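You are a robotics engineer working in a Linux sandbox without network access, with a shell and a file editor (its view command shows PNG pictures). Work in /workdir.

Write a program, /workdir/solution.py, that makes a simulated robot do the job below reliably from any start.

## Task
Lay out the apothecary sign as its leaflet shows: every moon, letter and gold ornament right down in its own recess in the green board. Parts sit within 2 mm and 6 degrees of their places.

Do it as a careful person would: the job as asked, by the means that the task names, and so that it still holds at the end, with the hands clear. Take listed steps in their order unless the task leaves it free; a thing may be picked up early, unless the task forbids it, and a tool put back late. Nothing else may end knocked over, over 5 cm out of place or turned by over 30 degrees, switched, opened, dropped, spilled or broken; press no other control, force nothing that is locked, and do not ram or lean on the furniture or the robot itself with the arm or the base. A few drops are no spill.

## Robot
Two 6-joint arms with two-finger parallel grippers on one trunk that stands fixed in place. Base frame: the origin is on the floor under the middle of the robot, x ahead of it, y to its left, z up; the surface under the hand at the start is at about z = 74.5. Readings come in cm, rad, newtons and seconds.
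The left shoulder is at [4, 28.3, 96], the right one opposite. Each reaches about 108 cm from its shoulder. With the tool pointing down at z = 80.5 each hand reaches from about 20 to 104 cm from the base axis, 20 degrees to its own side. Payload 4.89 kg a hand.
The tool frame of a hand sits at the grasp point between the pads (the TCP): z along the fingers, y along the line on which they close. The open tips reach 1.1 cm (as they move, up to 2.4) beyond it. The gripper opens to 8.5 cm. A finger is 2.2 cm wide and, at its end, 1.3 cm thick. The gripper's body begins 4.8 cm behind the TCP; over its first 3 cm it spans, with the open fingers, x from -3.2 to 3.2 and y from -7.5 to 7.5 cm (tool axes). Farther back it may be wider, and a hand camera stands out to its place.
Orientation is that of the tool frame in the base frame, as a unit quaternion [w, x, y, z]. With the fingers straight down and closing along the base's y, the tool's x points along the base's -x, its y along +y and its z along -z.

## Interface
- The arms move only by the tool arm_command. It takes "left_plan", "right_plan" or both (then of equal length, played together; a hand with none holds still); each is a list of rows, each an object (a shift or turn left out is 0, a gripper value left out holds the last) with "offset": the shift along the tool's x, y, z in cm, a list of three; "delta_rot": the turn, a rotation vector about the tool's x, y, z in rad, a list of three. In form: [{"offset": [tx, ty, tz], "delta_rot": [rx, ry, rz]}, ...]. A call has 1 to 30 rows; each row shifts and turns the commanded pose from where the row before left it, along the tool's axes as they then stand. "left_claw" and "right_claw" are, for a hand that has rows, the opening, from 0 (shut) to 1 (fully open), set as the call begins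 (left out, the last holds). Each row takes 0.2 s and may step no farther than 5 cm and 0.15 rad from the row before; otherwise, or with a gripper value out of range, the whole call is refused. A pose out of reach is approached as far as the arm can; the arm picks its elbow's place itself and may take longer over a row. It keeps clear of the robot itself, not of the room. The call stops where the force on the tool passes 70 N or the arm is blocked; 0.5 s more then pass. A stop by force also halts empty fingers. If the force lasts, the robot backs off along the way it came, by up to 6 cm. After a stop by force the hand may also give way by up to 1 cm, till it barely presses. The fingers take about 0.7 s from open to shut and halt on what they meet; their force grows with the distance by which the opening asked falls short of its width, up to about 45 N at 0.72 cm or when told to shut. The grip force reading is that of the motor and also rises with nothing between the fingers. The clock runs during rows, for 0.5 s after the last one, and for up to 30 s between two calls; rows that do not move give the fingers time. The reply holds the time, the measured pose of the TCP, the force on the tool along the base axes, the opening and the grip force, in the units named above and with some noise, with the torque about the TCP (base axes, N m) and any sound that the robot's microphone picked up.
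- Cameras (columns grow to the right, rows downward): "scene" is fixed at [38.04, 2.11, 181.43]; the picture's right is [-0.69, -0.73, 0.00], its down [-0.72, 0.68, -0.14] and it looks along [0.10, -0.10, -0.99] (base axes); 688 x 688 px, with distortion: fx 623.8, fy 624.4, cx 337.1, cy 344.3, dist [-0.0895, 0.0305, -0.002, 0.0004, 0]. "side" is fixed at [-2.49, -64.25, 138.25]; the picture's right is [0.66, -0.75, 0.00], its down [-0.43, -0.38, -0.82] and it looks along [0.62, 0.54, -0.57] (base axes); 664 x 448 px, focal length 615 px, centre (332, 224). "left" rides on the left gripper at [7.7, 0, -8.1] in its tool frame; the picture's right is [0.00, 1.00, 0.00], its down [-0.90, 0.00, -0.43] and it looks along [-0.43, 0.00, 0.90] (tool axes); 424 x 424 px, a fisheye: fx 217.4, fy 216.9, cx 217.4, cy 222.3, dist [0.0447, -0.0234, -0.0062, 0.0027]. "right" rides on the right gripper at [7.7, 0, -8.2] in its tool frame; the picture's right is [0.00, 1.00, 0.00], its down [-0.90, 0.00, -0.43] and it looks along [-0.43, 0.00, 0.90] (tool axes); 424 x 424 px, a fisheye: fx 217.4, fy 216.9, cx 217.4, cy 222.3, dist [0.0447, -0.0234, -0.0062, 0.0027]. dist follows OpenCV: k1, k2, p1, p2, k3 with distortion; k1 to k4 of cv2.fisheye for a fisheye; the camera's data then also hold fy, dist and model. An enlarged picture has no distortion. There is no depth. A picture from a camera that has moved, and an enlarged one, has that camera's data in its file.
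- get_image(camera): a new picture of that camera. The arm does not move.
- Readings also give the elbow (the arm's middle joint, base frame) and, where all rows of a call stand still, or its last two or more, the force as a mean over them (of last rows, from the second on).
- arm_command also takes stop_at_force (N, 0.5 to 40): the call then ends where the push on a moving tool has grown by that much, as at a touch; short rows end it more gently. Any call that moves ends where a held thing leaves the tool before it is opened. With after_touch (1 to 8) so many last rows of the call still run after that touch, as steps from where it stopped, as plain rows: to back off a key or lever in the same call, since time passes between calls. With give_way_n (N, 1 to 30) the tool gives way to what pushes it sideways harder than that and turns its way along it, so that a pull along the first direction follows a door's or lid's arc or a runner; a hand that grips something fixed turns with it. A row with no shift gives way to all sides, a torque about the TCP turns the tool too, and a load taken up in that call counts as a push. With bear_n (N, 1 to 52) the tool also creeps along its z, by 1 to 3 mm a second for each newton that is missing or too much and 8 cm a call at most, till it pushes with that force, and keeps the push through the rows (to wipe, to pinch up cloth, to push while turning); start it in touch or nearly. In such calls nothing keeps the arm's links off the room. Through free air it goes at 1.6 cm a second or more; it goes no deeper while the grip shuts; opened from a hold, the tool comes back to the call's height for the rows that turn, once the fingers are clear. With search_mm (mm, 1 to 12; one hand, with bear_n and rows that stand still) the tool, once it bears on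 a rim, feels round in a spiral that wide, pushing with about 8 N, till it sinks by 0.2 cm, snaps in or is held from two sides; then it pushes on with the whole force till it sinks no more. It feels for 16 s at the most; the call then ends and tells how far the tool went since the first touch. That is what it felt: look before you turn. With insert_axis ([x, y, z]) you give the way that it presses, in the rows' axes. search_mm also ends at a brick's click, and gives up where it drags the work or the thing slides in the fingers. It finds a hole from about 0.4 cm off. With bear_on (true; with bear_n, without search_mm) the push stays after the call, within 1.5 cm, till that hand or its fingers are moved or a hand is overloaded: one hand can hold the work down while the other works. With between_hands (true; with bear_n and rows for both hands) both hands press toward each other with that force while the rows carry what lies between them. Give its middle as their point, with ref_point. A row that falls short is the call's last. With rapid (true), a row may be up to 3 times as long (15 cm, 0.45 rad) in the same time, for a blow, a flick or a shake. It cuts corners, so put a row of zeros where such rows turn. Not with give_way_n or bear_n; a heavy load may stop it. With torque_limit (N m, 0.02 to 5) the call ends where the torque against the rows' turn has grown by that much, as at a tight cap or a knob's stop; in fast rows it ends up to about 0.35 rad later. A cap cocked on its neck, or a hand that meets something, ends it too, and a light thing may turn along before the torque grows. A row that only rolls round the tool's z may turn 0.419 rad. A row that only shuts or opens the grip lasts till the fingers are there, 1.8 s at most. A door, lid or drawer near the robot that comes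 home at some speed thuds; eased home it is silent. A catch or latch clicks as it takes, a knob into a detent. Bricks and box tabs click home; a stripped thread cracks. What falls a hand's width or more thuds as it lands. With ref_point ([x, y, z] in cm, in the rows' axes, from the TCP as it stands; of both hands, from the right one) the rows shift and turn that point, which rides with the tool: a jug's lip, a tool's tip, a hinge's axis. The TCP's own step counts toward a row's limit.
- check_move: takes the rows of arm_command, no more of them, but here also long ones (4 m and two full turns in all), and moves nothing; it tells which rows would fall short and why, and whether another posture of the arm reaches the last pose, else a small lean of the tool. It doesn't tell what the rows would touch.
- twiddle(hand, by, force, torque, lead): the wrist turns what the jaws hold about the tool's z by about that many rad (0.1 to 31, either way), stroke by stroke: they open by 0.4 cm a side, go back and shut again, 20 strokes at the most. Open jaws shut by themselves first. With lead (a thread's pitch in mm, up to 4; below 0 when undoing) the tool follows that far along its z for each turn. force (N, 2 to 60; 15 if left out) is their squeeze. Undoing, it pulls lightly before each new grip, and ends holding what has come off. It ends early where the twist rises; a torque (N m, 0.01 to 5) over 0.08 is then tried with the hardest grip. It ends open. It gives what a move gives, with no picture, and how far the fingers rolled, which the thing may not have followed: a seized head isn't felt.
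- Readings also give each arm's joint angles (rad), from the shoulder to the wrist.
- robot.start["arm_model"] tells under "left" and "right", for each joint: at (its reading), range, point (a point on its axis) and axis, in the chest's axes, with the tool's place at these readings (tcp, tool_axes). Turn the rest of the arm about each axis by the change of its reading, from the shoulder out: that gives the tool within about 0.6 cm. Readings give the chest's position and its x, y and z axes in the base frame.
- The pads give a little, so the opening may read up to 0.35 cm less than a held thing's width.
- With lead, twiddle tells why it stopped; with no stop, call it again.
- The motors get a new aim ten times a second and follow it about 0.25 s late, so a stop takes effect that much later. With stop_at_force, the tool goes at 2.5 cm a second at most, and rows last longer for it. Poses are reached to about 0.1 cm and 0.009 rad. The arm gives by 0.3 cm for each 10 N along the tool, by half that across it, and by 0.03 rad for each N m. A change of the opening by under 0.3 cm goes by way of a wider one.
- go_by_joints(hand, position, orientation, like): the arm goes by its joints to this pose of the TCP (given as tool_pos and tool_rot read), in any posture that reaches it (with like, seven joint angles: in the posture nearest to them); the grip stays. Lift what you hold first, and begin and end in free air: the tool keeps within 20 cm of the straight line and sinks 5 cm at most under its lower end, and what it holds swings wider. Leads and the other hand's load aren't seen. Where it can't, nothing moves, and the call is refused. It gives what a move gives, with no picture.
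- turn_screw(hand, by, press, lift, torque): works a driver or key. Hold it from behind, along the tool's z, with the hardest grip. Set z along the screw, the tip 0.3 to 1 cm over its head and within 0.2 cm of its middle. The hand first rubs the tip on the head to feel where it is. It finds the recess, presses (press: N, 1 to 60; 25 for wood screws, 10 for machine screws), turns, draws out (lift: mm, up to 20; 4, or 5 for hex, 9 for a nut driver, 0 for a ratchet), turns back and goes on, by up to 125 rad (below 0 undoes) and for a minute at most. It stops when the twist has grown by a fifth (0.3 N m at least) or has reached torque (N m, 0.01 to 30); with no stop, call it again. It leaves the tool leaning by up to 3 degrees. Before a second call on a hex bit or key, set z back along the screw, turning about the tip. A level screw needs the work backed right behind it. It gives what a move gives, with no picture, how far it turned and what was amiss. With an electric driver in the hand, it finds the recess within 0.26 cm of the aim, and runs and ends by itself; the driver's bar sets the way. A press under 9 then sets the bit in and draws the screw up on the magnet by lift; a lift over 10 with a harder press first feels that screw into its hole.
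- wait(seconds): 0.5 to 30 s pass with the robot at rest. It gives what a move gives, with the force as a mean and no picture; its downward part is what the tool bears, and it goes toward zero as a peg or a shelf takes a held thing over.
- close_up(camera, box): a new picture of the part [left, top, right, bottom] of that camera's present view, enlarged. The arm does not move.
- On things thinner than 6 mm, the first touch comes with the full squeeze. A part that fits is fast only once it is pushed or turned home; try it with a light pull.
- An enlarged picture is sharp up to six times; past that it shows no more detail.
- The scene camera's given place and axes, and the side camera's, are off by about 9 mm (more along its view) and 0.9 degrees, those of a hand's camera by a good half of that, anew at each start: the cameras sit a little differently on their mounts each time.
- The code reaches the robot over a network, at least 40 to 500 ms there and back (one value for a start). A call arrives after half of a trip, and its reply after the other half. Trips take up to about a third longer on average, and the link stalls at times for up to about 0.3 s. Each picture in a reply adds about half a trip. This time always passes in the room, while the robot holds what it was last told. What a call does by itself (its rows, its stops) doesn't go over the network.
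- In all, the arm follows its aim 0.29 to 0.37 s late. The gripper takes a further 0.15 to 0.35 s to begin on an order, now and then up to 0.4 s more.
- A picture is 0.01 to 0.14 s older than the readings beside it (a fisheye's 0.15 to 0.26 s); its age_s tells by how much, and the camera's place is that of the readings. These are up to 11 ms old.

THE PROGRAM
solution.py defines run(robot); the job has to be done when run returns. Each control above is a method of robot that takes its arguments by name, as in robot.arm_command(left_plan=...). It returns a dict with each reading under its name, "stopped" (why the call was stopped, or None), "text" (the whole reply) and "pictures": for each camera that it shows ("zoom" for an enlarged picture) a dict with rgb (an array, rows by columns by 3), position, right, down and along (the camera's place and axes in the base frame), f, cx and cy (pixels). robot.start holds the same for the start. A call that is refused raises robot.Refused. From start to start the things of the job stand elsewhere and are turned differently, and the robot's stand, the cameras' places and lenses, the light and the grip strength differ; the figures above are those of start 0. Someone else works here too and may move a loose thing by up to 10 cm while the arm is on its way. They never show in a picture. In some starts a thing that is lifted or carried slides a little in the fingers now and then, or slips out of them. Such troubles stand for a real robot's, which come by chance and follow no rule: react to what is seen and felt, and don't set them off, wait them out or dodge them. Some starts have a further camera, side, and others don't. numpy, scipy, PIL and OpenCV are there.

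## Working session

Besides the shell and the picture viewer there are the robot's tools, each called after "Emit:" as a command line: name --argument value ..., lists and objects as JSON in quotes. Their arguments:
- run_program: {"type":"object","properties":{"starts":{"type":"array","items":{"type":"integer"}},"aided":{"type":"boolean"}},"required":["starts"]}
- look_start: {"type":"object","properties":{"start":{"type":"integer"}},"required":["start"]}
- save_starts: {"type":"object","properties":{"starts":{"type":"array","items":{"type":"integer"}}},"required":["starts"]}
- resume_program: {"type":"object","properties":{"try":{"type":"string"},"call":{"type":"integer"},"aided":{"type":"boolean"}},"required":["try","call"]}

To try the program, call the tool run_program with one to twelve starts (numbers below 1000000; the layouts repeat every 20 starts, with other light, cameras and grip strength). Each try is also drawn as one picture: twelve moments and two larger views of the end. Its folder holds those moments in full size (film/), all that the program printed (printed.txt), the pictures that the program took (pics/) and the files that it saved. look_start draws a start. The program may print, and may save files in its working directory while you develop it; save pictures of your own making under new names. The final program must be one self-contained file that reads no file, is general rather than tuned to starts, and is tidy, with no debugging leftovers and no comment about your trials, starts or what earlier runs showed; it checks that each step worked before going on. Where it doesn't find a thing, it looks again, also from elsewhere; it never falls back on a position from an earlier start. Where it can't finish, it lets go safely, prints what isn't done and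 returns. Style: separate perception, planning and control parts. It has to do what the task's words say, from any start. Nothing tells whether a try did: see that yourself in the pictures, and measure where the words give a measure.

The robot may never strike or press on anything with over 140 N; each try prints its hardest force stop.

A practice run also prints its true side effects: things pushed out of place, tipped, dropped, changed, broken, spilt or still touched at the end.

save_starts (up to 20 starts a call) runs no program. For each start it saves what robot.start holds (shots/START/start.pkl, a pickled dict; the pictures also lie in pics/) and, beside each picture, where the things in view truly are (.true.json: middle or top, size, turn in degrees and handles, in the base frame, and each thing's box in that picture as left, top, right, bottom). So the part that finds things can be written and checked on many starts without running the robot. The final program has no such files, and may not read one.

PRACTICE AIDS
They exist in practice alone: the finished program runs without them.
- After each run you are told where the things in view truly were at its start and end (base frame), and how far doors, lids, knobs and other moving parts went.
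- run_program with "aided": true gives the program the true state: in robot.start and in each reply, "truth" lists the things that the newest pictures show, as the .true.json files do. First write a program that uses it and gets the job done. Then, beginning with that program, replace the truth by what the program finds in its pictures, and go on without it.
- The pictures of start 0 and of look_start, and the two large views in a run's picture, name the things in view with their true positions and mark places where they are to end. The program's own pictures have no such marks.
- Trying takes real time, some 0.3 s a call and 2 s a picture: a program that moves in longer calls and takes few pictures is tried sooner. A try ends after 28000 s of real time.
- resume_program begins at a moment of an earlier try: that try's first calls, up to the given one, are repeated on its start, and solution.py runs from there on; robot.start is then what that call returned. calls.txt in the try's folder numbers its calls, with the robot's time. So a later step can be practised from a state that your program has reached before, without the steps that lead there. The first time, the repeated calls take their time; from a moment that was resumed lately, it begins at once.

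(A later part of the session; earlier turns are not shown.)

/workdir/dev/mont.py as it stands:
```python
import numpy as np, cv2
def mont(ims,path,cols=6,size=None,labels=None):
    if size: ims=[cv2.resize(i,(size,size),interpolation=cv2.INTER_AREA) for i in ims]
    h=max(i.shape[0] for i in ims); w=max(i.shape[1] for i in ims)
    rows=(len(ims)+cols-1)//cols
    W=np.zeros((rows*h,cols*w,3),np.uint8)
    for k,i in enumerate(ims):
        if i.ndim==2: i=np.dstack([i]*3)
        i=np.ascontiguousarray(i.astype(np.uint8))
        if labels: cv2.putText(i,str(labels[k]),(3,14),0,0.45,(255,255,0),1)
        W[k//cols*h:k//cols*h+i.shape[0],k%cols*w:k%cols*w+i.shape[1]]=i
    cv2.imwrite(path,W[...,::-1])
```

```bash
cd /workdir && cat src/60_job.py
```

```text
# ======================================================================================
# The job
# ======================================================================================

TABLE_GUESS = 74.5
PARKING = {"left": level(28, 55, 100, 0), "right": level(28, -55, 100, 0)}
SQUEEZE = 0.85  # by which the opening asked falls short of a part's width
ATTEMPTS = 10  # at one seat in one round
# Turn, pitch, roll and height of the hand for the views that calibrate its camera.
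CALIBRATION_VIEWS = [(0, 0, 0, 15), (1.9, 0, 0, 8), (0.7, 0.35, 0, 10), (0, -0.4, 0, 12),
                     (-0.7, 0, 0.3, 11), (-1.9, 0, 0, 8)]
# Where a hand that carries a part may stand to see its recess, from where it is over that.
RECESS_VIEWS = [(5.5, 0, 0), (4.5, 0, 1), (3.5, 0, 2), (2, 0, 3), (0, 0, 4)]
# Where, in the hand's frame, to feel for a recess when the rim gives no hint.
PROBES = 0.09 * np.array([(1, 0, 0), (-1, 0, 0), (0, 1, 0), (0, -1, 0), (0, 0, 0)])


class Stuck(Exception):
    """The job cannot go on."""


@dataclass
class Hold:
    """A part between the fingers."""
    hand: Hand
    part: Part
    seat: Seat
    grasp: Grasp
    pose: np.ndarray  # of the part in the hand's frame

    @property
    def kept(self):
        return self.hand.opening > self.grasp.width - 0.5

    def body(self):
        """Points that span the part, in the hand's frame."""
        return carry(self.pose, 1.1 * self.part.shape.body)

    def hand_for(self, pose, z):
        """The hand's pose that puts the part over this pose with its underside at this height."""
        return levelled(pose, z) @ inverse(self.pose)


class Job:
    def __init__(self, robot):
        self.scene = Camera(robot, "scene")
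        self.hands = {side: Hand(robot, side) for side in PARKING}
        self.table = Table(level(62, 0, TABLE_GUESS + BOARD_THICKNESS, -np.pi / 2))
        self.first_view = None  # of the scene, before anything was touched
        self.hold = None

    # ---- Getting about -----------------------------------------------------------------

    def go(self, hand, goal, opening=None):
        """Go to a pose round the leaflet, rising before anything else."""
        load = self.hold.part.shape.radius if self.hold and self.hold.hand is hand else 0
        if not hand.rise(min(goal[2, 3], self.table.height + LOOK_HEIGHT)):
            return False
        stops = route(self.table, hand.side, hand.aim, goal, max(hand.opening, opening or 0), load)
        return hand.move(*stops, pace=2.5 if load else 4.0, opening=opening)

    def park(self, but=None):
        for hand in self.hands.values():
            if hand is not but and apart(hand.aim, PARKING[hand.side]) > 2:
                self.go(hand, PARKING[hand.side])

    def travel(self, hand, goal, opening=FULL_OPENING):
        """Take an empty hand to a pose, with the other one out of the way."""
        self.park(but=hand)
        return self.go(hand, goal, opening)

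    def nearer_hand(self, pose):
        return self.hands[nearer_side(pose)]

    # ---- Finding the board and the leaflet, and calibrating the cameras ------------------

    def sight_board(self):
        """Find the board roughly, with the scene camera or else with a hand's."""
        table = self.table
        self.park()
        middle = level(60, 0, table.board[2, 3], 0)
        whole = self.scene.whole()
        self.first_view = self.first_view or whole
        board = find_board(whole, middle, 45, table.empty)
        leaflet = find_leaflet(whole, table.height)
        table.leaflet = table.leaflet if leaflet is None else leaflet
        for hand in self.hands.values():
            if board is None:
                self.travel(hand, level(52, 0, 108, 0), opening=1)
                board = find_board(hand.look_past(middle[:3, 3], 35), middle, 45, table.empty)
        if board is None:
            raise Stuck("the board is not to be seen")
        table.board = levelled(board, middle[2, 3])

    def calibrate_hand(self, hand):
        """Find how a hand's camera sits; gives the board's pose as that camera sees it."""
        for _ in range(3):
            board, views, poses = self.table.board, [], []
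            for turn, pitch, roll, height in CALIBRATION_VIEWS:
                pose = level(*board[:2, 3], board[2, 3] + height, bearing(hand.side, board) + turn)
                self.travel(hand, pose @ rigid(turn=(roll, pitch, 0)), opening=1)
                views.append(hand.look_past(board[:3, 3], height / 2 + 9))
                poses.append(hand.pose)
            hand.learn_mount(poses, views)
            seen = find_board(views[0], board, 28, self.table.empty)
            if seen is not None:
                error, board, worst = calibrate(views, seen, self.table.empty)
                if worst < 0.06:
                    hand.camera.error = error
                    return board
            self.sight_board()
        raise Stuck(f"the {hand.side} hand's camera cannot be calibrated")

    def calibrate_cameras(self):
        table = self.table
        boards = [self.calibrate_hand(hand) for hand in self.hands.values()]
        table.board = levelled(boards[-1], np.mean([board[2, 3] for board in boards]))
        for hand, board in zip(self.hands.values(), boards):  # make both agree on its height
            camera = raised(hand.mount @ hand.camera.error, table.board[2, 3] - board[2, 3])
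            hand.camera.error = inverse(hand.mount) @ camera
        self.park()
        view = self.scene.close_up(table.board[:3, 3], 22)
        seen = find_board(view, table.board, 24, table.empty)
        if seen is not None and apart(seen, table.board) < 4:
            seen = align([view], seen, BoardEdges(table.empty), FREE, 0.4).pose
            self.scene.error = inverse(view.reported) @ table.board @ inverse(seen) @ view.pose

    # ---- Finding the parts -------------------------------------------------------------

    def survey(self):
        """Find the board, the leaflet and the parts on the table with the scene camera."""
        table, found = self.table, []
        self.sight_board()
        for x, y in product((45, 79), (-45, -15, 15, 45)):
            view = self.scene.close_up(np.array([x, y, table.height + 1]), 26)
            found += find_parts(view, level(x, y, table.height, 0), 17)
        table.loose = [part for part in table.loose if not table.lies_flat(part)]
        table.loose = sort_out([*table.loose, *filter(table.lies_flat, found)],
                               [seat.shape for seat in table.empty])
        known = [part.outline() for part in table.loose] + [carry(table.board, BOARD_OUTLINE)]
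        known += [] if table.extent is None else [at_height(table.extent, 0)]
        table.extent = hull_of(np.concatenate(known)[:, :2])

    def measure(self, hand, part):
        """Update the height and tilt of a part that is about where it is thought to be, by close
        views from where the hand is and from a step aside. True if it is there."""
        table, spot, radius = self.table, part.pose[:3, 3] + [0, 0, 1], part.shape.radius + 2
        first = hand.look(spot, radius)
        steps = [(8, 0, 0), (3, 8, 0), (3, -8, 0), (-3, 8, 0), (-7, 0, 0)]
        poses = [hand.aim @ rigid(step) for step in steps]
        self.travel(hand, first_clear(table, hand.side, poses, FULL_OPENING))
        sunk = table.on_board(part) and part.pose[2, 3] < table.board[2, 3] - RECESS_DEPTH / 2
        seen = triangulate([first, hand.look(spot, radius)],
                           part.shape.sunk if sunk else part.shape, part.pose, 0.5)
        if seen.likeness > 0.62:
            part.adopt(seen)
        return seen.likeness > 0.62

    def examine(self, part, spot):
        """Look from all round for a part in any posture at a spot. True if it is there."""
        table, views = self.table, []
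        spot = level(*spot[:2], table.height + 1.3 + table.over_board(spot[None])[0], 0)
        hand = self.nearer_hand(spot)
        for pose in ring_about(table, hand.side, spot):
            self.travel(hand, pose)
            views.append(hand.look(spot[:3, 3], part.shape.radius + 4))
        seen = table.recognise(part, views, spot[:3, 3]) if len(views) > 1 else []
        if seen:
            part.adopt(seen[0])
        return bool(seen)

    def search(self, part):
        """Look for a part that has come to lie on other things or has tumbled over, at the
        spots that the scene camera suggests. True if it is found; its pose is then new."""
        table = self.table
        self.park()
        around = level(*part.pose[:2, 3], table.board[2, 3] + 0.3, 0)
        found = find_parts(self.scene.close_up(around[:3, 3], 22), around, 14, [part.shape])
        twins = [other for other in table.parts if other.shape is part.shape and other is not part]
        found = [seen for seen in found if all(apart(seen.pose, twin.pose) > 1 for twin in twins)]
        spots = [seen.pose[:3, 3] for seen in sort_out(found, [part.shape])]
        whole = self.scene.whole()
        for other in table.parts:
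            if other is not part:
                whole.ignore(carry(other.pose, other.shape.body * [1.1, 1.1, 1]))
        changes = find_changes(whole, self.first_view, around, part.shape.gold)
        changes = [spot for spot in changes if distance_to(table.extent, spot[:2]) < 15]
        spots += sorted(changes, key=lambda spot: np.linalg.norm(spot - around[:3, 3]))[:4]
        return any(self.examine(part, spot) for spot in spots)

    def scan(self, hand, pose, around, half):
        """Look from a pose at a square of the table; gives the parts that lie flat there."""
        table = self.table
        self.travel(hand, pose)
        view = hand.look(np.r_[around[:2, 3], table.height + 1], half + 3)
        return table.note(find_parts(view, level(*around[:2, 3], table.height, 0), half))

    def locate(self, hand, part, near_view):
        """Look for a part where it should be, then ever more widely; forget it if it is gone."""
        table = self.table
        if table.lies_flat(part):
            found = part in self.scan(hand, near_view, part.pose, 5)
        else:
            self.travel(hand, near_view)
            found = self.measure(hand, part) or self.examine(part, part.pose[:3, 3])
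        if not found:
            far_view = vantage(table, hand.side, part.pose, SEARCH_HEIGHT)
            found = part in self.scan(hand, far_view, part.pose, 14) or self.search(part)
        if not found:
            table.loose.remove(part)
        return found

    def sweep_table(self, shape):
        """Search the whole table with the hand cameras till a part of this shape is known."""
        table = self.table
        for y, x in product((0, 24, 48, -24, -48), (52, 74)):
            around = level(x, y, table.height, 0)
            hand = self.nearer_hand(around)
            seen = self.scan(hand, vantage(table, hand.side, around, SEARCH_HEIGHT), around, 14)
            if any(part.shape is shape for part in seen):
                return
        if self.search(part := Part(shape, table.board)):
            table.loose.append(part)

    def part_for(self, seat):
        """A loose part for this seat: one that lies on the board, else the nearest."""
        table = self.table
        for search in (lambda: None, self.survey, lambda: self.sweep_table(seat.shape)):
            search()
            parts = [part for part in table.loose if part.shape is seat.shape]
            if parts:
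                return min(parts, key=lambda part: (not table.on_board(part),
                                                    apart(part.pose, table.board @ seat.pose)))
        return None

    # ---- Handling a part ---------------------------------------------------------------

    def touch(self, hand, part):
        """Set the shut fingertips lightly on a part; gives how much higher it is than thought."""
        table = self.table
        top = part.body()[:, 2].max() + tip_depth(0)
        middle = carry(part.pose, [0, 0, part.shape.height / 2])
        poses = [level(*middle[:2], top, yaw_of(hand.aim) + turn) for turn in (0, 1.6, -1.6, 3.1)]
        pose = first_clear(table, hand.side, poses, 0)
        if not (self.travel(hand, lifted_to(pose, max(table.height + LOOK_HEIGHT, top + 3)), 0)
                and hand.move(raised(pose, 0.8), pace=2)):
            return np.inf
        hand.lower(top - 0.15 - 0.7 * part.shape.radius * np.sin(tilt_of(part.pose)), 6, pace=0.12)
        return hand.pose[2, 3] - top

    def drag(self, hand, part):
        """Slide a part that cannot be grasped into more room, under the fingertips."""
        if self.touch(hand, part) < 1:
            shift = plan_drag(self.table, part)
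            hand.wipe(shift, 4)
            part.pose = rigid(shift) @ part.pose
        hand.rise(self.table.height + LOOK_HEIGHT)

    def pick(self, part, seat, plan):
        """Close the fingers on a part. True if they hold it."""
        hand, grasp = self.hands[plan.side], plan.grasp
        pose = part.pose @ grasp.pose
        above = pose @ rigid((0, 0, 1.5 + 2 * tilt_of(pose)))
        self.table.note_fingers(pose, plan.opening)
        if (self.travel(hand, lifted_to(above, self.table.height + LOOK_HEIGHT), plan.opening)
                and hand.move(above, pace=2) and hand.advance(pose, 4, pace=0.25)):
            hand.grip(grasp.width - SQUEEZE)
            held = inverse(hand.pose) @ part.pose
            held = rigid((0, -(held @ grasp.pose)[1, 3], 0)) @ held  # the pads centre it
            if abs(hand.opening - grasp.width) < 0.45:
                self.hold = Hold(hand, part, seat, grasp, held)
                return True
            hand.grip(max(plan.opening, hand.opening + RELEASE_GAP))
        hand.retreat(self.table.height + LOOK_HEIGHT)
        return False

    def let_go(self, gap):
        """Open and rise, leaving the part where the hand was."""
        hold, self.hold = self.hold, None
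        hand = hold.hand
        hand.grip(max(hand.opening, hold.grasp.width) + gap)
        hold.part.pose = levelled(hand.pose @ hold.pose, self.table.height)
        self.table.note_fingers(hand.pose, hand.opening)
        hand.retreat(self.table.height + LOOK_HEIGHT)

    def convey(self, goal):
        """Lift the held part and take the hand to a pose. False if the part is lost."""
        hold = self.hold
        hand, start = hold.hand, hold.hand.pose
        for _ in range(2):
            if hold.kept and not self.go(hand, goal):
                hand.grip(hold.grasp.width - SQUEEZE)
            else:
                break
        if hold.kept:
            return True
        self.let_go(RELEASE_GAP)
        back = (start - hand.pose)[:3, 3] * [1, 1, 0]  # a loss is noticed some way further on
        hold.part.pose = rigid(back * 8 / max(np.linalg.norm(back), 8)) @ hold.part.pose
        return False

    def put_down(self, goal=None):
        """Set the held part on the open table, by this pose of the hand or where there is room."""
        table, hold = self.table, self.hold
        hand = hold.hand
        if goal is None:
            goal = free_spot(table, hold.part, hold.seat, hand.side, hold.pose, hold.grasp.width)
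        if goal is None:
            goal = raised(hold.part.pose @ inverse(hold.pose), -0.3)
        hanging = hand.pose[2, 3] - carry(hand.pose, hold.body())[:, 2].min()
        z = max(goal[2, 3], table.height + hanging) + CARRY_HEIGHT + 1.5 * tilt_of(goal)
        if self.convey(lifted_to(goal, z)):
            hand.lower(goal[2, 3], 3, pace=0.2)
            self.let_go(SET_DOWN_GAP)

    def sight_recess(self, seat):
        """Measure the board afresh, close by this seat. False if it is no longer there."""
        table, hold = self.table, self.hold
        view = hold.hand.look_past((table.board @ seat.pose)[:3, 3], 6, hold.body())
        fit = align([view], table.board, BoardEdges(table.empty), LEVEL, 0.6)
        if fit.quality > 0.55:
            table.board = fit.pose
        return fit.quality > 0.55

    def check_hold(self):
        """Measure how the part lies in the hand. False if it has slid too far to trust that."""
        hold = self.hold
        hand, shape = hold.hand, hold.part.shape
        view = hand.look((hand.pose @ hold.pose)[:3, 3] + [0, 0, 0.8], shape.radius + 1)
        expected = hand.pose_in(view) @ hold.pose
        seen = track(hold.part, view, expected)
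        if seen is None:
            return False
        slide = inverse(expected) @ seen
        slide = slide if shape.period else rigid(slide[:3, 3])
        hold.pose = hold.pose @ slide
        return apart(slide, np.eye(4)) < 0.2 and abs(yaw_of(slide)) < 0.1

    def insert(self, place):
        """From over its recess, feel the held part into it. True if it went in."""
        table, hold = self.table, self.hold
        hand, nudge = hold.hand, np.zeros(3)

        def sinks(rim, depth):
            free = hand.lower(rim - depth, 12, pace=0.08) and hand.force[2] < 2
            return hand.pose[2, 3] < rim - (0.05 if free else 0.3)

        for probe in PROBES:
            if not (self.check_hold() and hold.kept):
                break
            entry = rigid(nudge) @ hold.hand_for(table.board @ place, table.board[2, 3])
            if not hand.move(lifted_to(entry, hand.aim[2, 3]), raised(entry, 0.25), pace=0.5,
                             stop_at_force=6):
                break
            if sinks(entry[2, 3], 0.2) and sinks(entry[2, 3], hold.grasp.depth):
                return hold.kept
            push = hand.force * [1, 1, 0]
            strength = np.linalg.norm(push)
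            nudge = nudge + 0.06 * push / strength if strength > 0.7 else entry[:3, :3] @ probe
            hand.rise(entry[2, 3] + 0.5)
        return False

    def deliver(self, place):
        """Take the held part to its seat. True if it was let go in the recess."""
        table, hold = self.table, self.hold
        seat = hold.seat
        source = raised(hold.hand.pose, -0.3) if table.lies_flat(hold.part) else None
        hover = hold.hand_for(table.board @ place, table.height + CARRY_HEIGHT)
        sights = [hover @ rigid(offset) for offset in RECESS_VIEWS]
        if not self.convey(first_clear(table, hold.hand.side, sights, hold.grasp.width,
                                       seat.shape.radius)):
            return False
        if not self.sight_recess(seat):
            self.put_down(source)
            self.survey()
            return False
        if not self.convey(hold.hand_for(table.board @ place, table.height + CARRY_HEIGHT)):
            return False
        if not self.insert(place):
            self.put_down()
            return False
        self.let_go(RELEASE_GAP)
        hold.part.pose = table.board @ place
        return True

    # ---- The whole ---------------------------------------------------------------------

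    def accept(self, hand, seat, part):
        """Count the seat as filled if this part, as just measured, is down in it. Where the
        pictures leave a doubt, as they do with gold, the fingers feel how high it stands."""
        table = self.table
        protrusion = table.protrusion(seat, part)
        down = protrusion < 0.22 and not part.shape.gold
        if not down and protrusion < np.inf:
            down = self.touch(hand, Part(seat.shape, table.board @ seat.pose)) < 0.11
            hand.rise(table.height + LOOK_HEIGHT)
        if down:
            table.loose.remove(part)
            table.filled.append(seat)
        return down

    def attempt(self, seat, part, tried):
        """One go at getting a part into its seat, or else to where it is easier to take."""
        table = self.table
        plan = plan_transfer(table, part, seat, tried) if table.lies_flat(part) else None
        hand = self.hands[plan.side] if plan else self.nearer_hand(part.pose)
        views = [vantage(table, hand.side, part.pose, LOOK_HEIGHT)]
        if plan:
            views.insert(0, levelled(part.pose @ plan.grasp.pose, table.height + LOOK_HEIGHT))
        found = self.locate(hand, part, first_clear(table, hand.side, views, FULL_OPENING))
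        if not found or self.accept(hand, seat, part):
            return
        lies_level = table.support(part) is not None
        part.pose = table.stance(part)
        plan = plan_transfer(table, part, seat, tried)
        if plan is None:
            return self.drag(hand, part)
        hand = self.hands[plan.side]
        if not self.pick(part, seat, plan):
            tried.append(plan.grasp)
            if len(tried) % 2 == 0:
                self.drag(hand, part)
        elif plan.place is None or not lies_level:
            self.put_down()
            tried += [plan.grasp] * (not lies_level)
        elif not (self.deliver(plan.place) and self.measure(hand, part)
                  and self.accept(hand, seat, part)):
            tried.append(plan.grasp)

    def fill(self, seat):
        """Get a part into this seat, trying afresh after each mishap."""
        tried = []
        for _ in range(ATTEMPTS):
            part = None if seat in self.table.filled else self.part_for(seat)
            if part is None:
                return
            self.attempt(seat, part, tried)

    def review(self):
        """Look over the sign with the hands away; a seat in doubt counts as empty again."""
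        table = self.table
        self.sight_board()
        view = self.scene.close_up(table.board[:3, 3], 19)
        table.board = align([view], table.board, BoardEdges(table.empty, True), LEVEL, 0.6).pose
        for seat in list(table.filled):
            pose = table.board @ seat.pose
            seen = inspect(view, seat.shape.sunk, pose, 0.3)
            if seat in table.brushed or seen.likeness < 0.45 or apart(seen.pose, pose) > 0.3:
                table.filled.remove(seat)
                table.loose.append(Part(seat.shape, pose))
        table.brushed.clear()

    def do(self):
        self.sight_board()
        self.calibrate_cameras()
        self.survey()
        for rounds_left in (2, 1, 0):
            for seat in self.table.empty:
                self.fill(seat)
            if rounds_left:
                self.review()
            if not self.table.empty:
                return

    def withdraw(self):
        """Set down anything that is still held, and take the hands away."""
        if self.hold:
            self.put_down()
        self.park()


def run(robot):
    job = Job(robot)
    for stage in (job.do, job.withdraw):
        try:
            stage()
        except (Stuck, robot.Refused) as trouble:
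            print(f"Stopped: {trouble}")
    for seat in job.table.empty:
        print(f"Not done: the {seat.shape.name} is not in its recess.")
    if not job.table.empty:
        print("The sign is laid out.")
```

```bash
cd /workdir && ls runs | tail -20 && ls runs/024_start1 && cat dev/show.py && cat dev/t32.py && grep -v 'GRIP z\|  lower\|  board (\|^\.\.\.\|CAM ' runs/024_start17/printed.txt | cut -c1-260 | tail -90
```

```text
022_start30
022_start31
022_start32
022_start33
022_start35
022_start37
022_start38
022_start39
023_start0
023_start12
023_start3
023_start4
023_start5
023_start8
024_start1
024_start10
024_start15
024_start17
024_start2
024_start7
calls.txt
film
film.png
pics
printed.txt
solution.py
from rl import *
# show.py size cols run:call,call ...
size,cols=int(sys.argv[1]),int(sys.argv[2]); ims=[];lab=[]
for a in sys.argv[3:]:
    n,c=a.split(':'); r=Run(n)
    for k in c.split(','):
        k=max(x for x in r.pic if x<=int(k)); ims.append(cv2.imread(r.pic[k])[...,::-1]); lab.append(k)
from mont import mont
mont(ims,'/tmp/m.png',cols,size,lab)
from rl import *
s=5
tr=truth(s); tb=[t for t in tr if 'board' in t['name']][0]
B=level(tb['centre'][0],tb['centre'][1],75.6,np.radians(tb['yaw']))
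t=Table(B,level(85.3,-3.7,74.5,np.radians(-93.6)))
t.extent=hull_of(np.array([[48,35],[81,25],[74,-32],[60,-43],[48,-34]]))
def rest(T,shape,z): return raised(T,z-carry(T,shape.body)[:,2].min())
for name in sys.argv[1:]:
  for spin,tilt,xy,z in [(90,90,(62,27),74.5),(-90,90,(62,27),74.5),(90,90,(62,3),75.6),(-90,90,(62,3),75.6),(-75,90,(62,3),75.1),(70,65,(62,3),75.1),(90,43,(62,3),75.1),(-90,43,(62,3),75.1)]:
    sh=BY[name]; seat=[x for x in SEATS if x.shape is sh][0]
    p=Part(sh,rest(level(*xy,0,0.4)@rigid(turn=(np.radians(tilt),0,0))@level(0,0,0,np.radians(spin)),sh,z)); t.loose=[p]
    t0=time.time(); pl=plan_transfer(t,p,seat,[]); t1=time.time()
    if pl is None: print(name,spin,tilt,z,None); continue
    held=inverse(pl.grasp.pose); laid=laying(sh,held,pl.grasp.width); g=free_spot(t,p,seat,pl.side,held,pl.grasp.width)
    print('%-14s%4d%4d %.1f'%(name,spin,tilt,z),pl.side[0],'w%.2f m%.2f s%.2f'%(pl.grasp.width,pl.grasp.merit,pl.score),'pick t%.0f'%np.degrees(tilt_of(p.pose@pl.grasp.pose)),'c',carry(inverse(pl.grasp.pose),sh.centre)+[0,0,tip_depth(pl.grasp.width)],'put',g is not None and 't%.0f'%np.degrees(tilt_of(g)),'rest %.0f over %.0f'%(np.degrees(tilt_of(laid)),np.degrees(overbalance(sh,laid))),'low %.2f'%carry(laid,sh.body)[:,2].min(),flush=True)
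[365] PLAN letter I (62.24 11.87 75.61 y79.3 t0.0) left g(-0.15 0.00 2.88 y180.0 t0.0) w3.30 o4.10 m0.88 s-0.66 
[387]   tumbled letter I 6 [61.51  8.55 76.81] (61.05 7.41 76.43 y113.3 t89.6) 0.46 (61.51 8.62 76.44 y-73.3 t90.4) 0.46 (61.51 8.62 76.44 y-72.3 t90.4) 0.46
[387]   pale (61.03 7.40 76.44 y-89.8 t91.1) 0.69 (61.03 7.40 76.44 y-89.9 t91.1) 0.69
[387]   EXAMINE True left letter I [61.51  8.55 76.4 ] (61.03 7.40 76.44 y-89.8 t91.1)
[387] SAMPLE {'shape': 'letter I', 'truth': {'name': 'sign letter i', 'centre': [61.3, 8.0, 76.4], 'size': [1.7, 3.3, 1.3], 'yaw': 150.0, 'tilt': 90, 'foot_top_z': [75.6, 77.3]}, 'good': True, 'board': [[-0.0442, 0.999, 0.0, 63.668], [-0.999, -0.0442, 0.0, 6.8
[387]   NOT SEATED
[387] PLAN letter I (61.03 7.40 76.44 y-89.8 t91.1) left g(-2.16 0.00 2.42 y0.0 t54.4) w3.30 o4.24 m0.25 s-4.53 ASIDE
[391]   free_spot (55.72 32.73 77.20 y27.6 t42.0)
[397]   PUT DOWN
[399] AFTER 1 letter I True (57.05 33.44 74.51 y28.3 t0.0) {'name': 'sign letter i', 'centre': [57.2, 33.4, 75.3], 'size': [1.7, 3.3, 1.3], 'yaw': 28.0, 'tilt': 169, 'foot_top_z': [74.5, 76.1]}
[399] PLAN letter I (57.05 33.44 74.51 y28.3 t0.0) left g(0.00 0.00 2.88 y0.0 t0.0) w3.30 o4.30 m0.90 s-0.38 
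[422]   tumbled letter I 6 [60.01 19.06 76.81] (60.54 17.66 76.14 y61.8 t81.0) 0.28 (60.17 19.10 77.39 y85.4 t85.9) 0.23 (58.53 19.31 77.86 y82.6 t92.0) 0.22
[422]   pale (59.71 19.12 75.54 y-75.1 t0.5) 0.72 (59.71 19.12 75.54 y-75.1 t0.5) 0.72
[422]   EXAMINE True left letter I [60.01 19.06 76.3 ] (59.71 19.12 75.54 y-75.1 t0.5)
[422] SAMPLE {'shape': 'letter I', 'truth': {'name': 'sign letter i', 'centre': [59.7, 19.1, 76.3], 'size': [1.7, 3.3, 1.3], 'yaw': -75.0, 'tilt': 180, 'foot_top_z': [75.6, 76.9]}, 'good': True, 'board': [[-0.0442, 0.999, 0.0, 63.668], [-0.999, -0.0442, 0.0, 6
[425] PLAN half moon (50.33 -31.44 74.51 y30.0 t0.0) right g(0.00 -0.00 2.96 y90.0 t0.0) w2.20 o3.20 m0.90 s-0.49 
[448]   tumbled half moon 6 [63.07 19.9  76.81] (63.87 19.21 76.66 y-160.0 t90.0) 0.39 (63.74 19.14 76.20 y118.2 t56.3) 0.34 (64.24 18.73 76.23 y132.6 t60.8) 0.32
[448]   pale (63.88 20.55 76.46 y-154.5 t86.7) 0.77 (64.31 19.33 76.55 y-154.1 t93.3) 0.77
[448]   EXAMINE True left half moon [63.07 19.9  76.7 ] (63.06 20.27 76.57 y9.3 t86.8)
[448] SAMPLE {'shape': 'half moon', 'truth': {'name': 'half moon', 'centre': [63.6, 19.7, 76.7], 'size': [2.2, 4.4, 1.3], 'yaw': -27.0, 'tilt': 90, 'foot_top_z': [75.6, 77.8]}, 'good': True, 'board': [[-0.0442, 0.999, 0.0, 63.668], [-0.999, -0.0442, 0.0, 6.885
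[448]   NOT SEATED
[448] PLAN half moon (63.06 20.27 76.57 y9.3 t86.8) left g(-1.98 1.36 0.65 y73.5 t90.0) w1.30 o2.90 m0.50 s-4.15 ASIDE
[452]   free_spot (56.58 36.64 77.86 y63.5 t41.6)
[457]   PUT DOWN
[464]   changes [58.4 35.1]
[476]   tumbled half moon 6 [58.39 35.09 75.81] (59.00 34.76 75.63 y29.5 t94.0) 0.62 (59.05 34.82 75.66 y-8.7 t91.6) 0.59 (59.10 34.73 75.54 y-16.7 t93.0) 0.56
[476]   pale (58.27 36.01 75.21 y-112.6 t86.8) 0.72 (58.23 35.94 75.28 y-112.0 t87.0) 0.72
[476]   EXAMINE True left half moon [58.39 35.09 75.91] (59.10 34.82 75.55 y-56.0 t92.1)
[476]   LOCATE True left half moon (57.19 35.40 74.51 y-2.7 t0.0) -> (59.10 34.82 75.55 y-56.0 t92.1)
[476] AFTER 1 half moon False (59.10 34.82 75.55 y-56.0 t92.1) {'name': 'half moon', 'centre': [58.5, 35.0, 75.6], 'size': [2.2, 4.4, 1.3], 'yaw': -32.0, 'tilt': 90, 'foot_top_z': [74.5, 76.7]}
[476] PLAN half moon (59.10 34.82 75.55 y-56.0 t92.1) left g(-2.37 -0.13 0.65 y-71.1 t90.0) w1.30 o2.90 m0.38 s-4.24 ASIDE
[480]   free_spot (56.02 36.27 77.86 y-96.7 t44.8)
[485]   PUT DOWN
[492]   changes [58.3 35.1]
[504]   tumbled half moon 6 [58.32 35.05 75.81] (58.97 34.64 75.60 y12.2 t94.5) 0.67 (57.74 35.06 75.50 y10.0 t85.4) 0.67 (57.74 35.06 75.50 y9.4 t85.4) 0.67
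[504]   pale (58.81 34.16 75.41 y64.1 t92.7) 0.71 (59.29 35.37 75.24 y-107.7 t93.2) 0.71
[504]   EXAMINE True left half moon [58.32 35.05 75.91] (58.99 34.69 75.54 y-50.8 t92.0)
[504]   LOCATE True left half moon (57.14 35.51 74.51 y-32.2 t0.0) -> (58.99 34.69 75.54 y-50.8 t92.0)
[504] AFTER 2 half moon False (58.99 34.69 75.54 y-50.8 t92.0) {'name': 'half moon', 'centre': [58.4, 34.8, 75.6], 'size': [2.2, 4.4, 1.3], 'yaw': 153.0, 'tilt': 90, 'foot_top_z': [74.5, 76.7]}
[504] PLAN half moon (58.99 34.69 75.54 y-50.8 t92.0) left g(-2.25 1.69 0.65 y-111.2 t90.0) w1.30 o2.90 m0.38 s-4.64 ASIDE
[508]   free_spot (55.54 36.23 77.99 y-89.9 t48.1)
[513]   PUT DOWN
[520]   changes [58.3 35.7]
[533]   tumbled half moon 6 [58.35 35.69 75.81] (57.69 35.80 75.51 y-86.4 t90.7) 0.40 (57.73 35.79 75.48 y-94.6 t91.2) 0.39 (57.65 35.75 75.55 y-161.9 t92.3) 0.38
[533]   pale (57.62 36.25 75.30 y-69.7 t87.6) 0.72 (59.14 35.62 75.36 y101.7 t92.2) 0.71
[533]   EXAMINE True left half moon [58.35 35.69 75.91] (57.76 35.67 75.44 y88.1 t88.6)
[533]   LOCATE True left half moon (57.13 35.46 74.51 y27.4 t0.0) -> (57.76 35.67 75.44 y88.1 t88.6)
[533] AFTER 3 half moon False (57.76 35.67 75.44 y88.1 t88.6) {'name': 'half moon', 'centre': [58.3, 35.9, 75.6], 'size': [2.2, 4.4, 1.3], 'yaw': 15.0, 'tilt': 90, 'foot_top_z': [74.5, 76.7]}
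[533] PLAN half moon (57.76 35.67 75.44 y88.1 t88.6) left g(-2.48 0.61 0.65 y105.5 t90.0) w1.30 o2.90 m0.38 s-4.77 ASIDE
[537]   free_spot (56.36 36.88 77.86 y80.0 t41.6)
[542]   PUT DOWN
[549]   changes [58.5 35.2]
[561]   tumbled half moon 6 [58.51 35.23 75.81] (59.18 34.99 75.63 y9.5 t94.7) 0.64 (59.17 34.97 75.61 y26.8 t94.1) 0.61 (59.17 34.97 75.60 y31.8 t93.9) 0.60
[561]   pale (59.70 35.90 74.91 y-112.8 t93.6) 0.73 (58.38 36.19 75.23 y-110.9 t86.6) 0.73
[561]   EXAMINE True left half moon [58.51 35.23 75.91] (59.22 35.00 75.54 y9.6 t92.2)
[561]   LOCATE True left half moon (57.23 35.53 74.51 y-32.5 t0.0) -> (59.22 35.00 75.54 y9.6 t92.2)
[561] AFTER 4 half moon False (59.22 35.00 75.54 y9.6 t92.2) {'name': 'half moon', 'centre': [58.7, 35.2, 75.6], 'size': [2.2, 4.4, 1.3], 'yaw': 59.0, 'tilt': 90, 'foot_top_z': [74.5, 76.7]}
[564] PLAN letter E (65.39 -25.19 74.51 y109.2 t0.0) right g(-0.15 0.00 2.88 y180.0 t0.0) w3.30 o4.30 m0.89 s-0.54 
[586]   tumbled letter E 6 [63.26  0.48 76.81] (62.65 0.38 75.59 y140.8 t0.3) 0.91 (62.65 0.38 75.59 y140.8 t0.3) 0.91 (62.65 0.38 75.59 y140.8 t0.3) 0.91
[586]   EXAMINE True left letter E [63.26  0.48 76.2 ] (62.65 0.38 75.59 y140.8 t0.3)
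[586] SAMPLE {'shape': 'letter E', 'truth': {'name': 'sign letter e', 'centre': [62.7, 0.3, 76.2], 'size': [2.5, 3.3, 1.3], 'yaw': 141.0, 'tilt': 0, 'foot_top_z': [75.6, 76.9]}, 'good': True, 'board': [[-0.0442, 0.999, 0.0, 63.668], [-0.999, -0.0442, 0.0, 6.88
[586] PLAN letter E (62.65 0.38 75.61 y140.8 t0.0) right g(1.05 0.00 2.88 y180.0 t0.0) w3.30 o3.92 m0.63 s-1.41 
[610]   tumbled letter E 6 [64.91  1.69 76.81] (65.17 1.52 75.60 y-172.5 t0.1) 0.88 (65.17 1.52 75.60 y-172.5 t0.2) 0.88 (65.17 1.52 75.60 y-172.5 t0.2) 0.88
[610]   EXAMINE True left letter E [64.91  1.69 76.2 ] (65.17 1.52 75.60 y-172.5 t0.1)
[610] SAMPLE {'shape': 'letter E', 'truth': {'name': 'sign letter e', 'centre': [65.2, 1.5, 76.2], 'size': [2.5, 3.3, 1.3], 'yaw': -173.0, 'tilt': 0, 'foot_top_z': [75.6, 76.9]}, 'good': True, 'board': [[-0.0442, 0.999, 0.0, 63.668], [-0.999, -0.0442, 0.0, 6.8
[612] PLAN thick crescent (50.42 31.93 74.51 y-96.7 t0.0) left g(-0.10 0.00 2.98 y90.0 t0.0) w1.72 o2.72 m0.83 s-0.31 
[634]   tumbled thick crescent 6 [57.86 -7.35 76.81] (59.38 -7.23 76.79 y103.2 t92.7) 0.33 (57.82 -7.73 77.03 y103.2 t85.4) 0.31 (59.99 -6.90 76.07 y116.1 t84.0) 0.28
[634]   pale (58.31 -7.45 75.51 y153.3 t0.4) 0.73 (58.31 -7.45 75.51 y153.3 t0.4) 0.73
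[634]   EXAMINE True right thick crescent [57.86 -7.35 76.2 ] (58.31 -7.45 75.51 y153.3 t0.4)
[634] SAMPLE {'shape': 'thick crescent', 'truth': {'name': 'thick crescent moon', 'centre': [58.3, -7.5, 76.2], 'size': [1.9, 4.3, 1.3], 'yaw': 153.0, 'tilt': 0, 'foot_top_z': [75.6, 76.9]}, 'good': True, 'board': [[-0.0442, 0.999, 0.0, 63.668], [-0.999, -0.04
[634] PLAN thick crescent (58.31 -7.45 75.61 y153.3 t0.0) left g(-0.10 0.00 2.98 y90.0 t0.0) w1.72 o2.72 m0.83 s-0.61 
[657]   tumbled thick crescent 6 [67.47  8.61 76.81] (67.09 8.60 75.60 y-39.7 t0.7) 0.94 (67.09 8.60 75.60 y-39.7 t0.8) 0.94 (67.09 8.60 75.60 y-39.7 t0.8) 0.94
[657]   EXAMINE True left thick crescent [67.47  8.61 76.2 ] (67.09 8.60 75.60 y-39.7 t0.7)
[657] SAMPLE {'shape': 'thick crescent', 'truth': {'name': 'thick crescent moon', 'centre': [67.1, 8.6, 76.2], 'size': [1.9, 4.3, 1.3], 'yaw': -40.0, 'tilt': 0, 'foot_top_z': [75.6, 76.9]}, 'good': True, 'board': [[-0.0442, 0.999, 0.0, 63.668], [-0.999, -0.044
Not done: the half moon is not in its recess.
Not done: the full moon is not in its recess.
Not done: the thin crescent is not in its recess.
Not done: the crescent is not in its recess.
Not done: the thick crescent is not in its recess.
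Not done: the letter A is not in its recess.
Not done: the letter E is not in its recess.
Not done: the letter I is not in its recess.
Not done: the letter R is not in its recess.
Not done: the letter E is not in its recess.
Not done: the letter F is not in its recess.
Not done: the letter A is not in its recess.
Not done: the gold crest is not in its recess.
Not done: the left gold scroll is not in its recess.
Not done: the right gold scroll is not in its recess.
cpu 213
```

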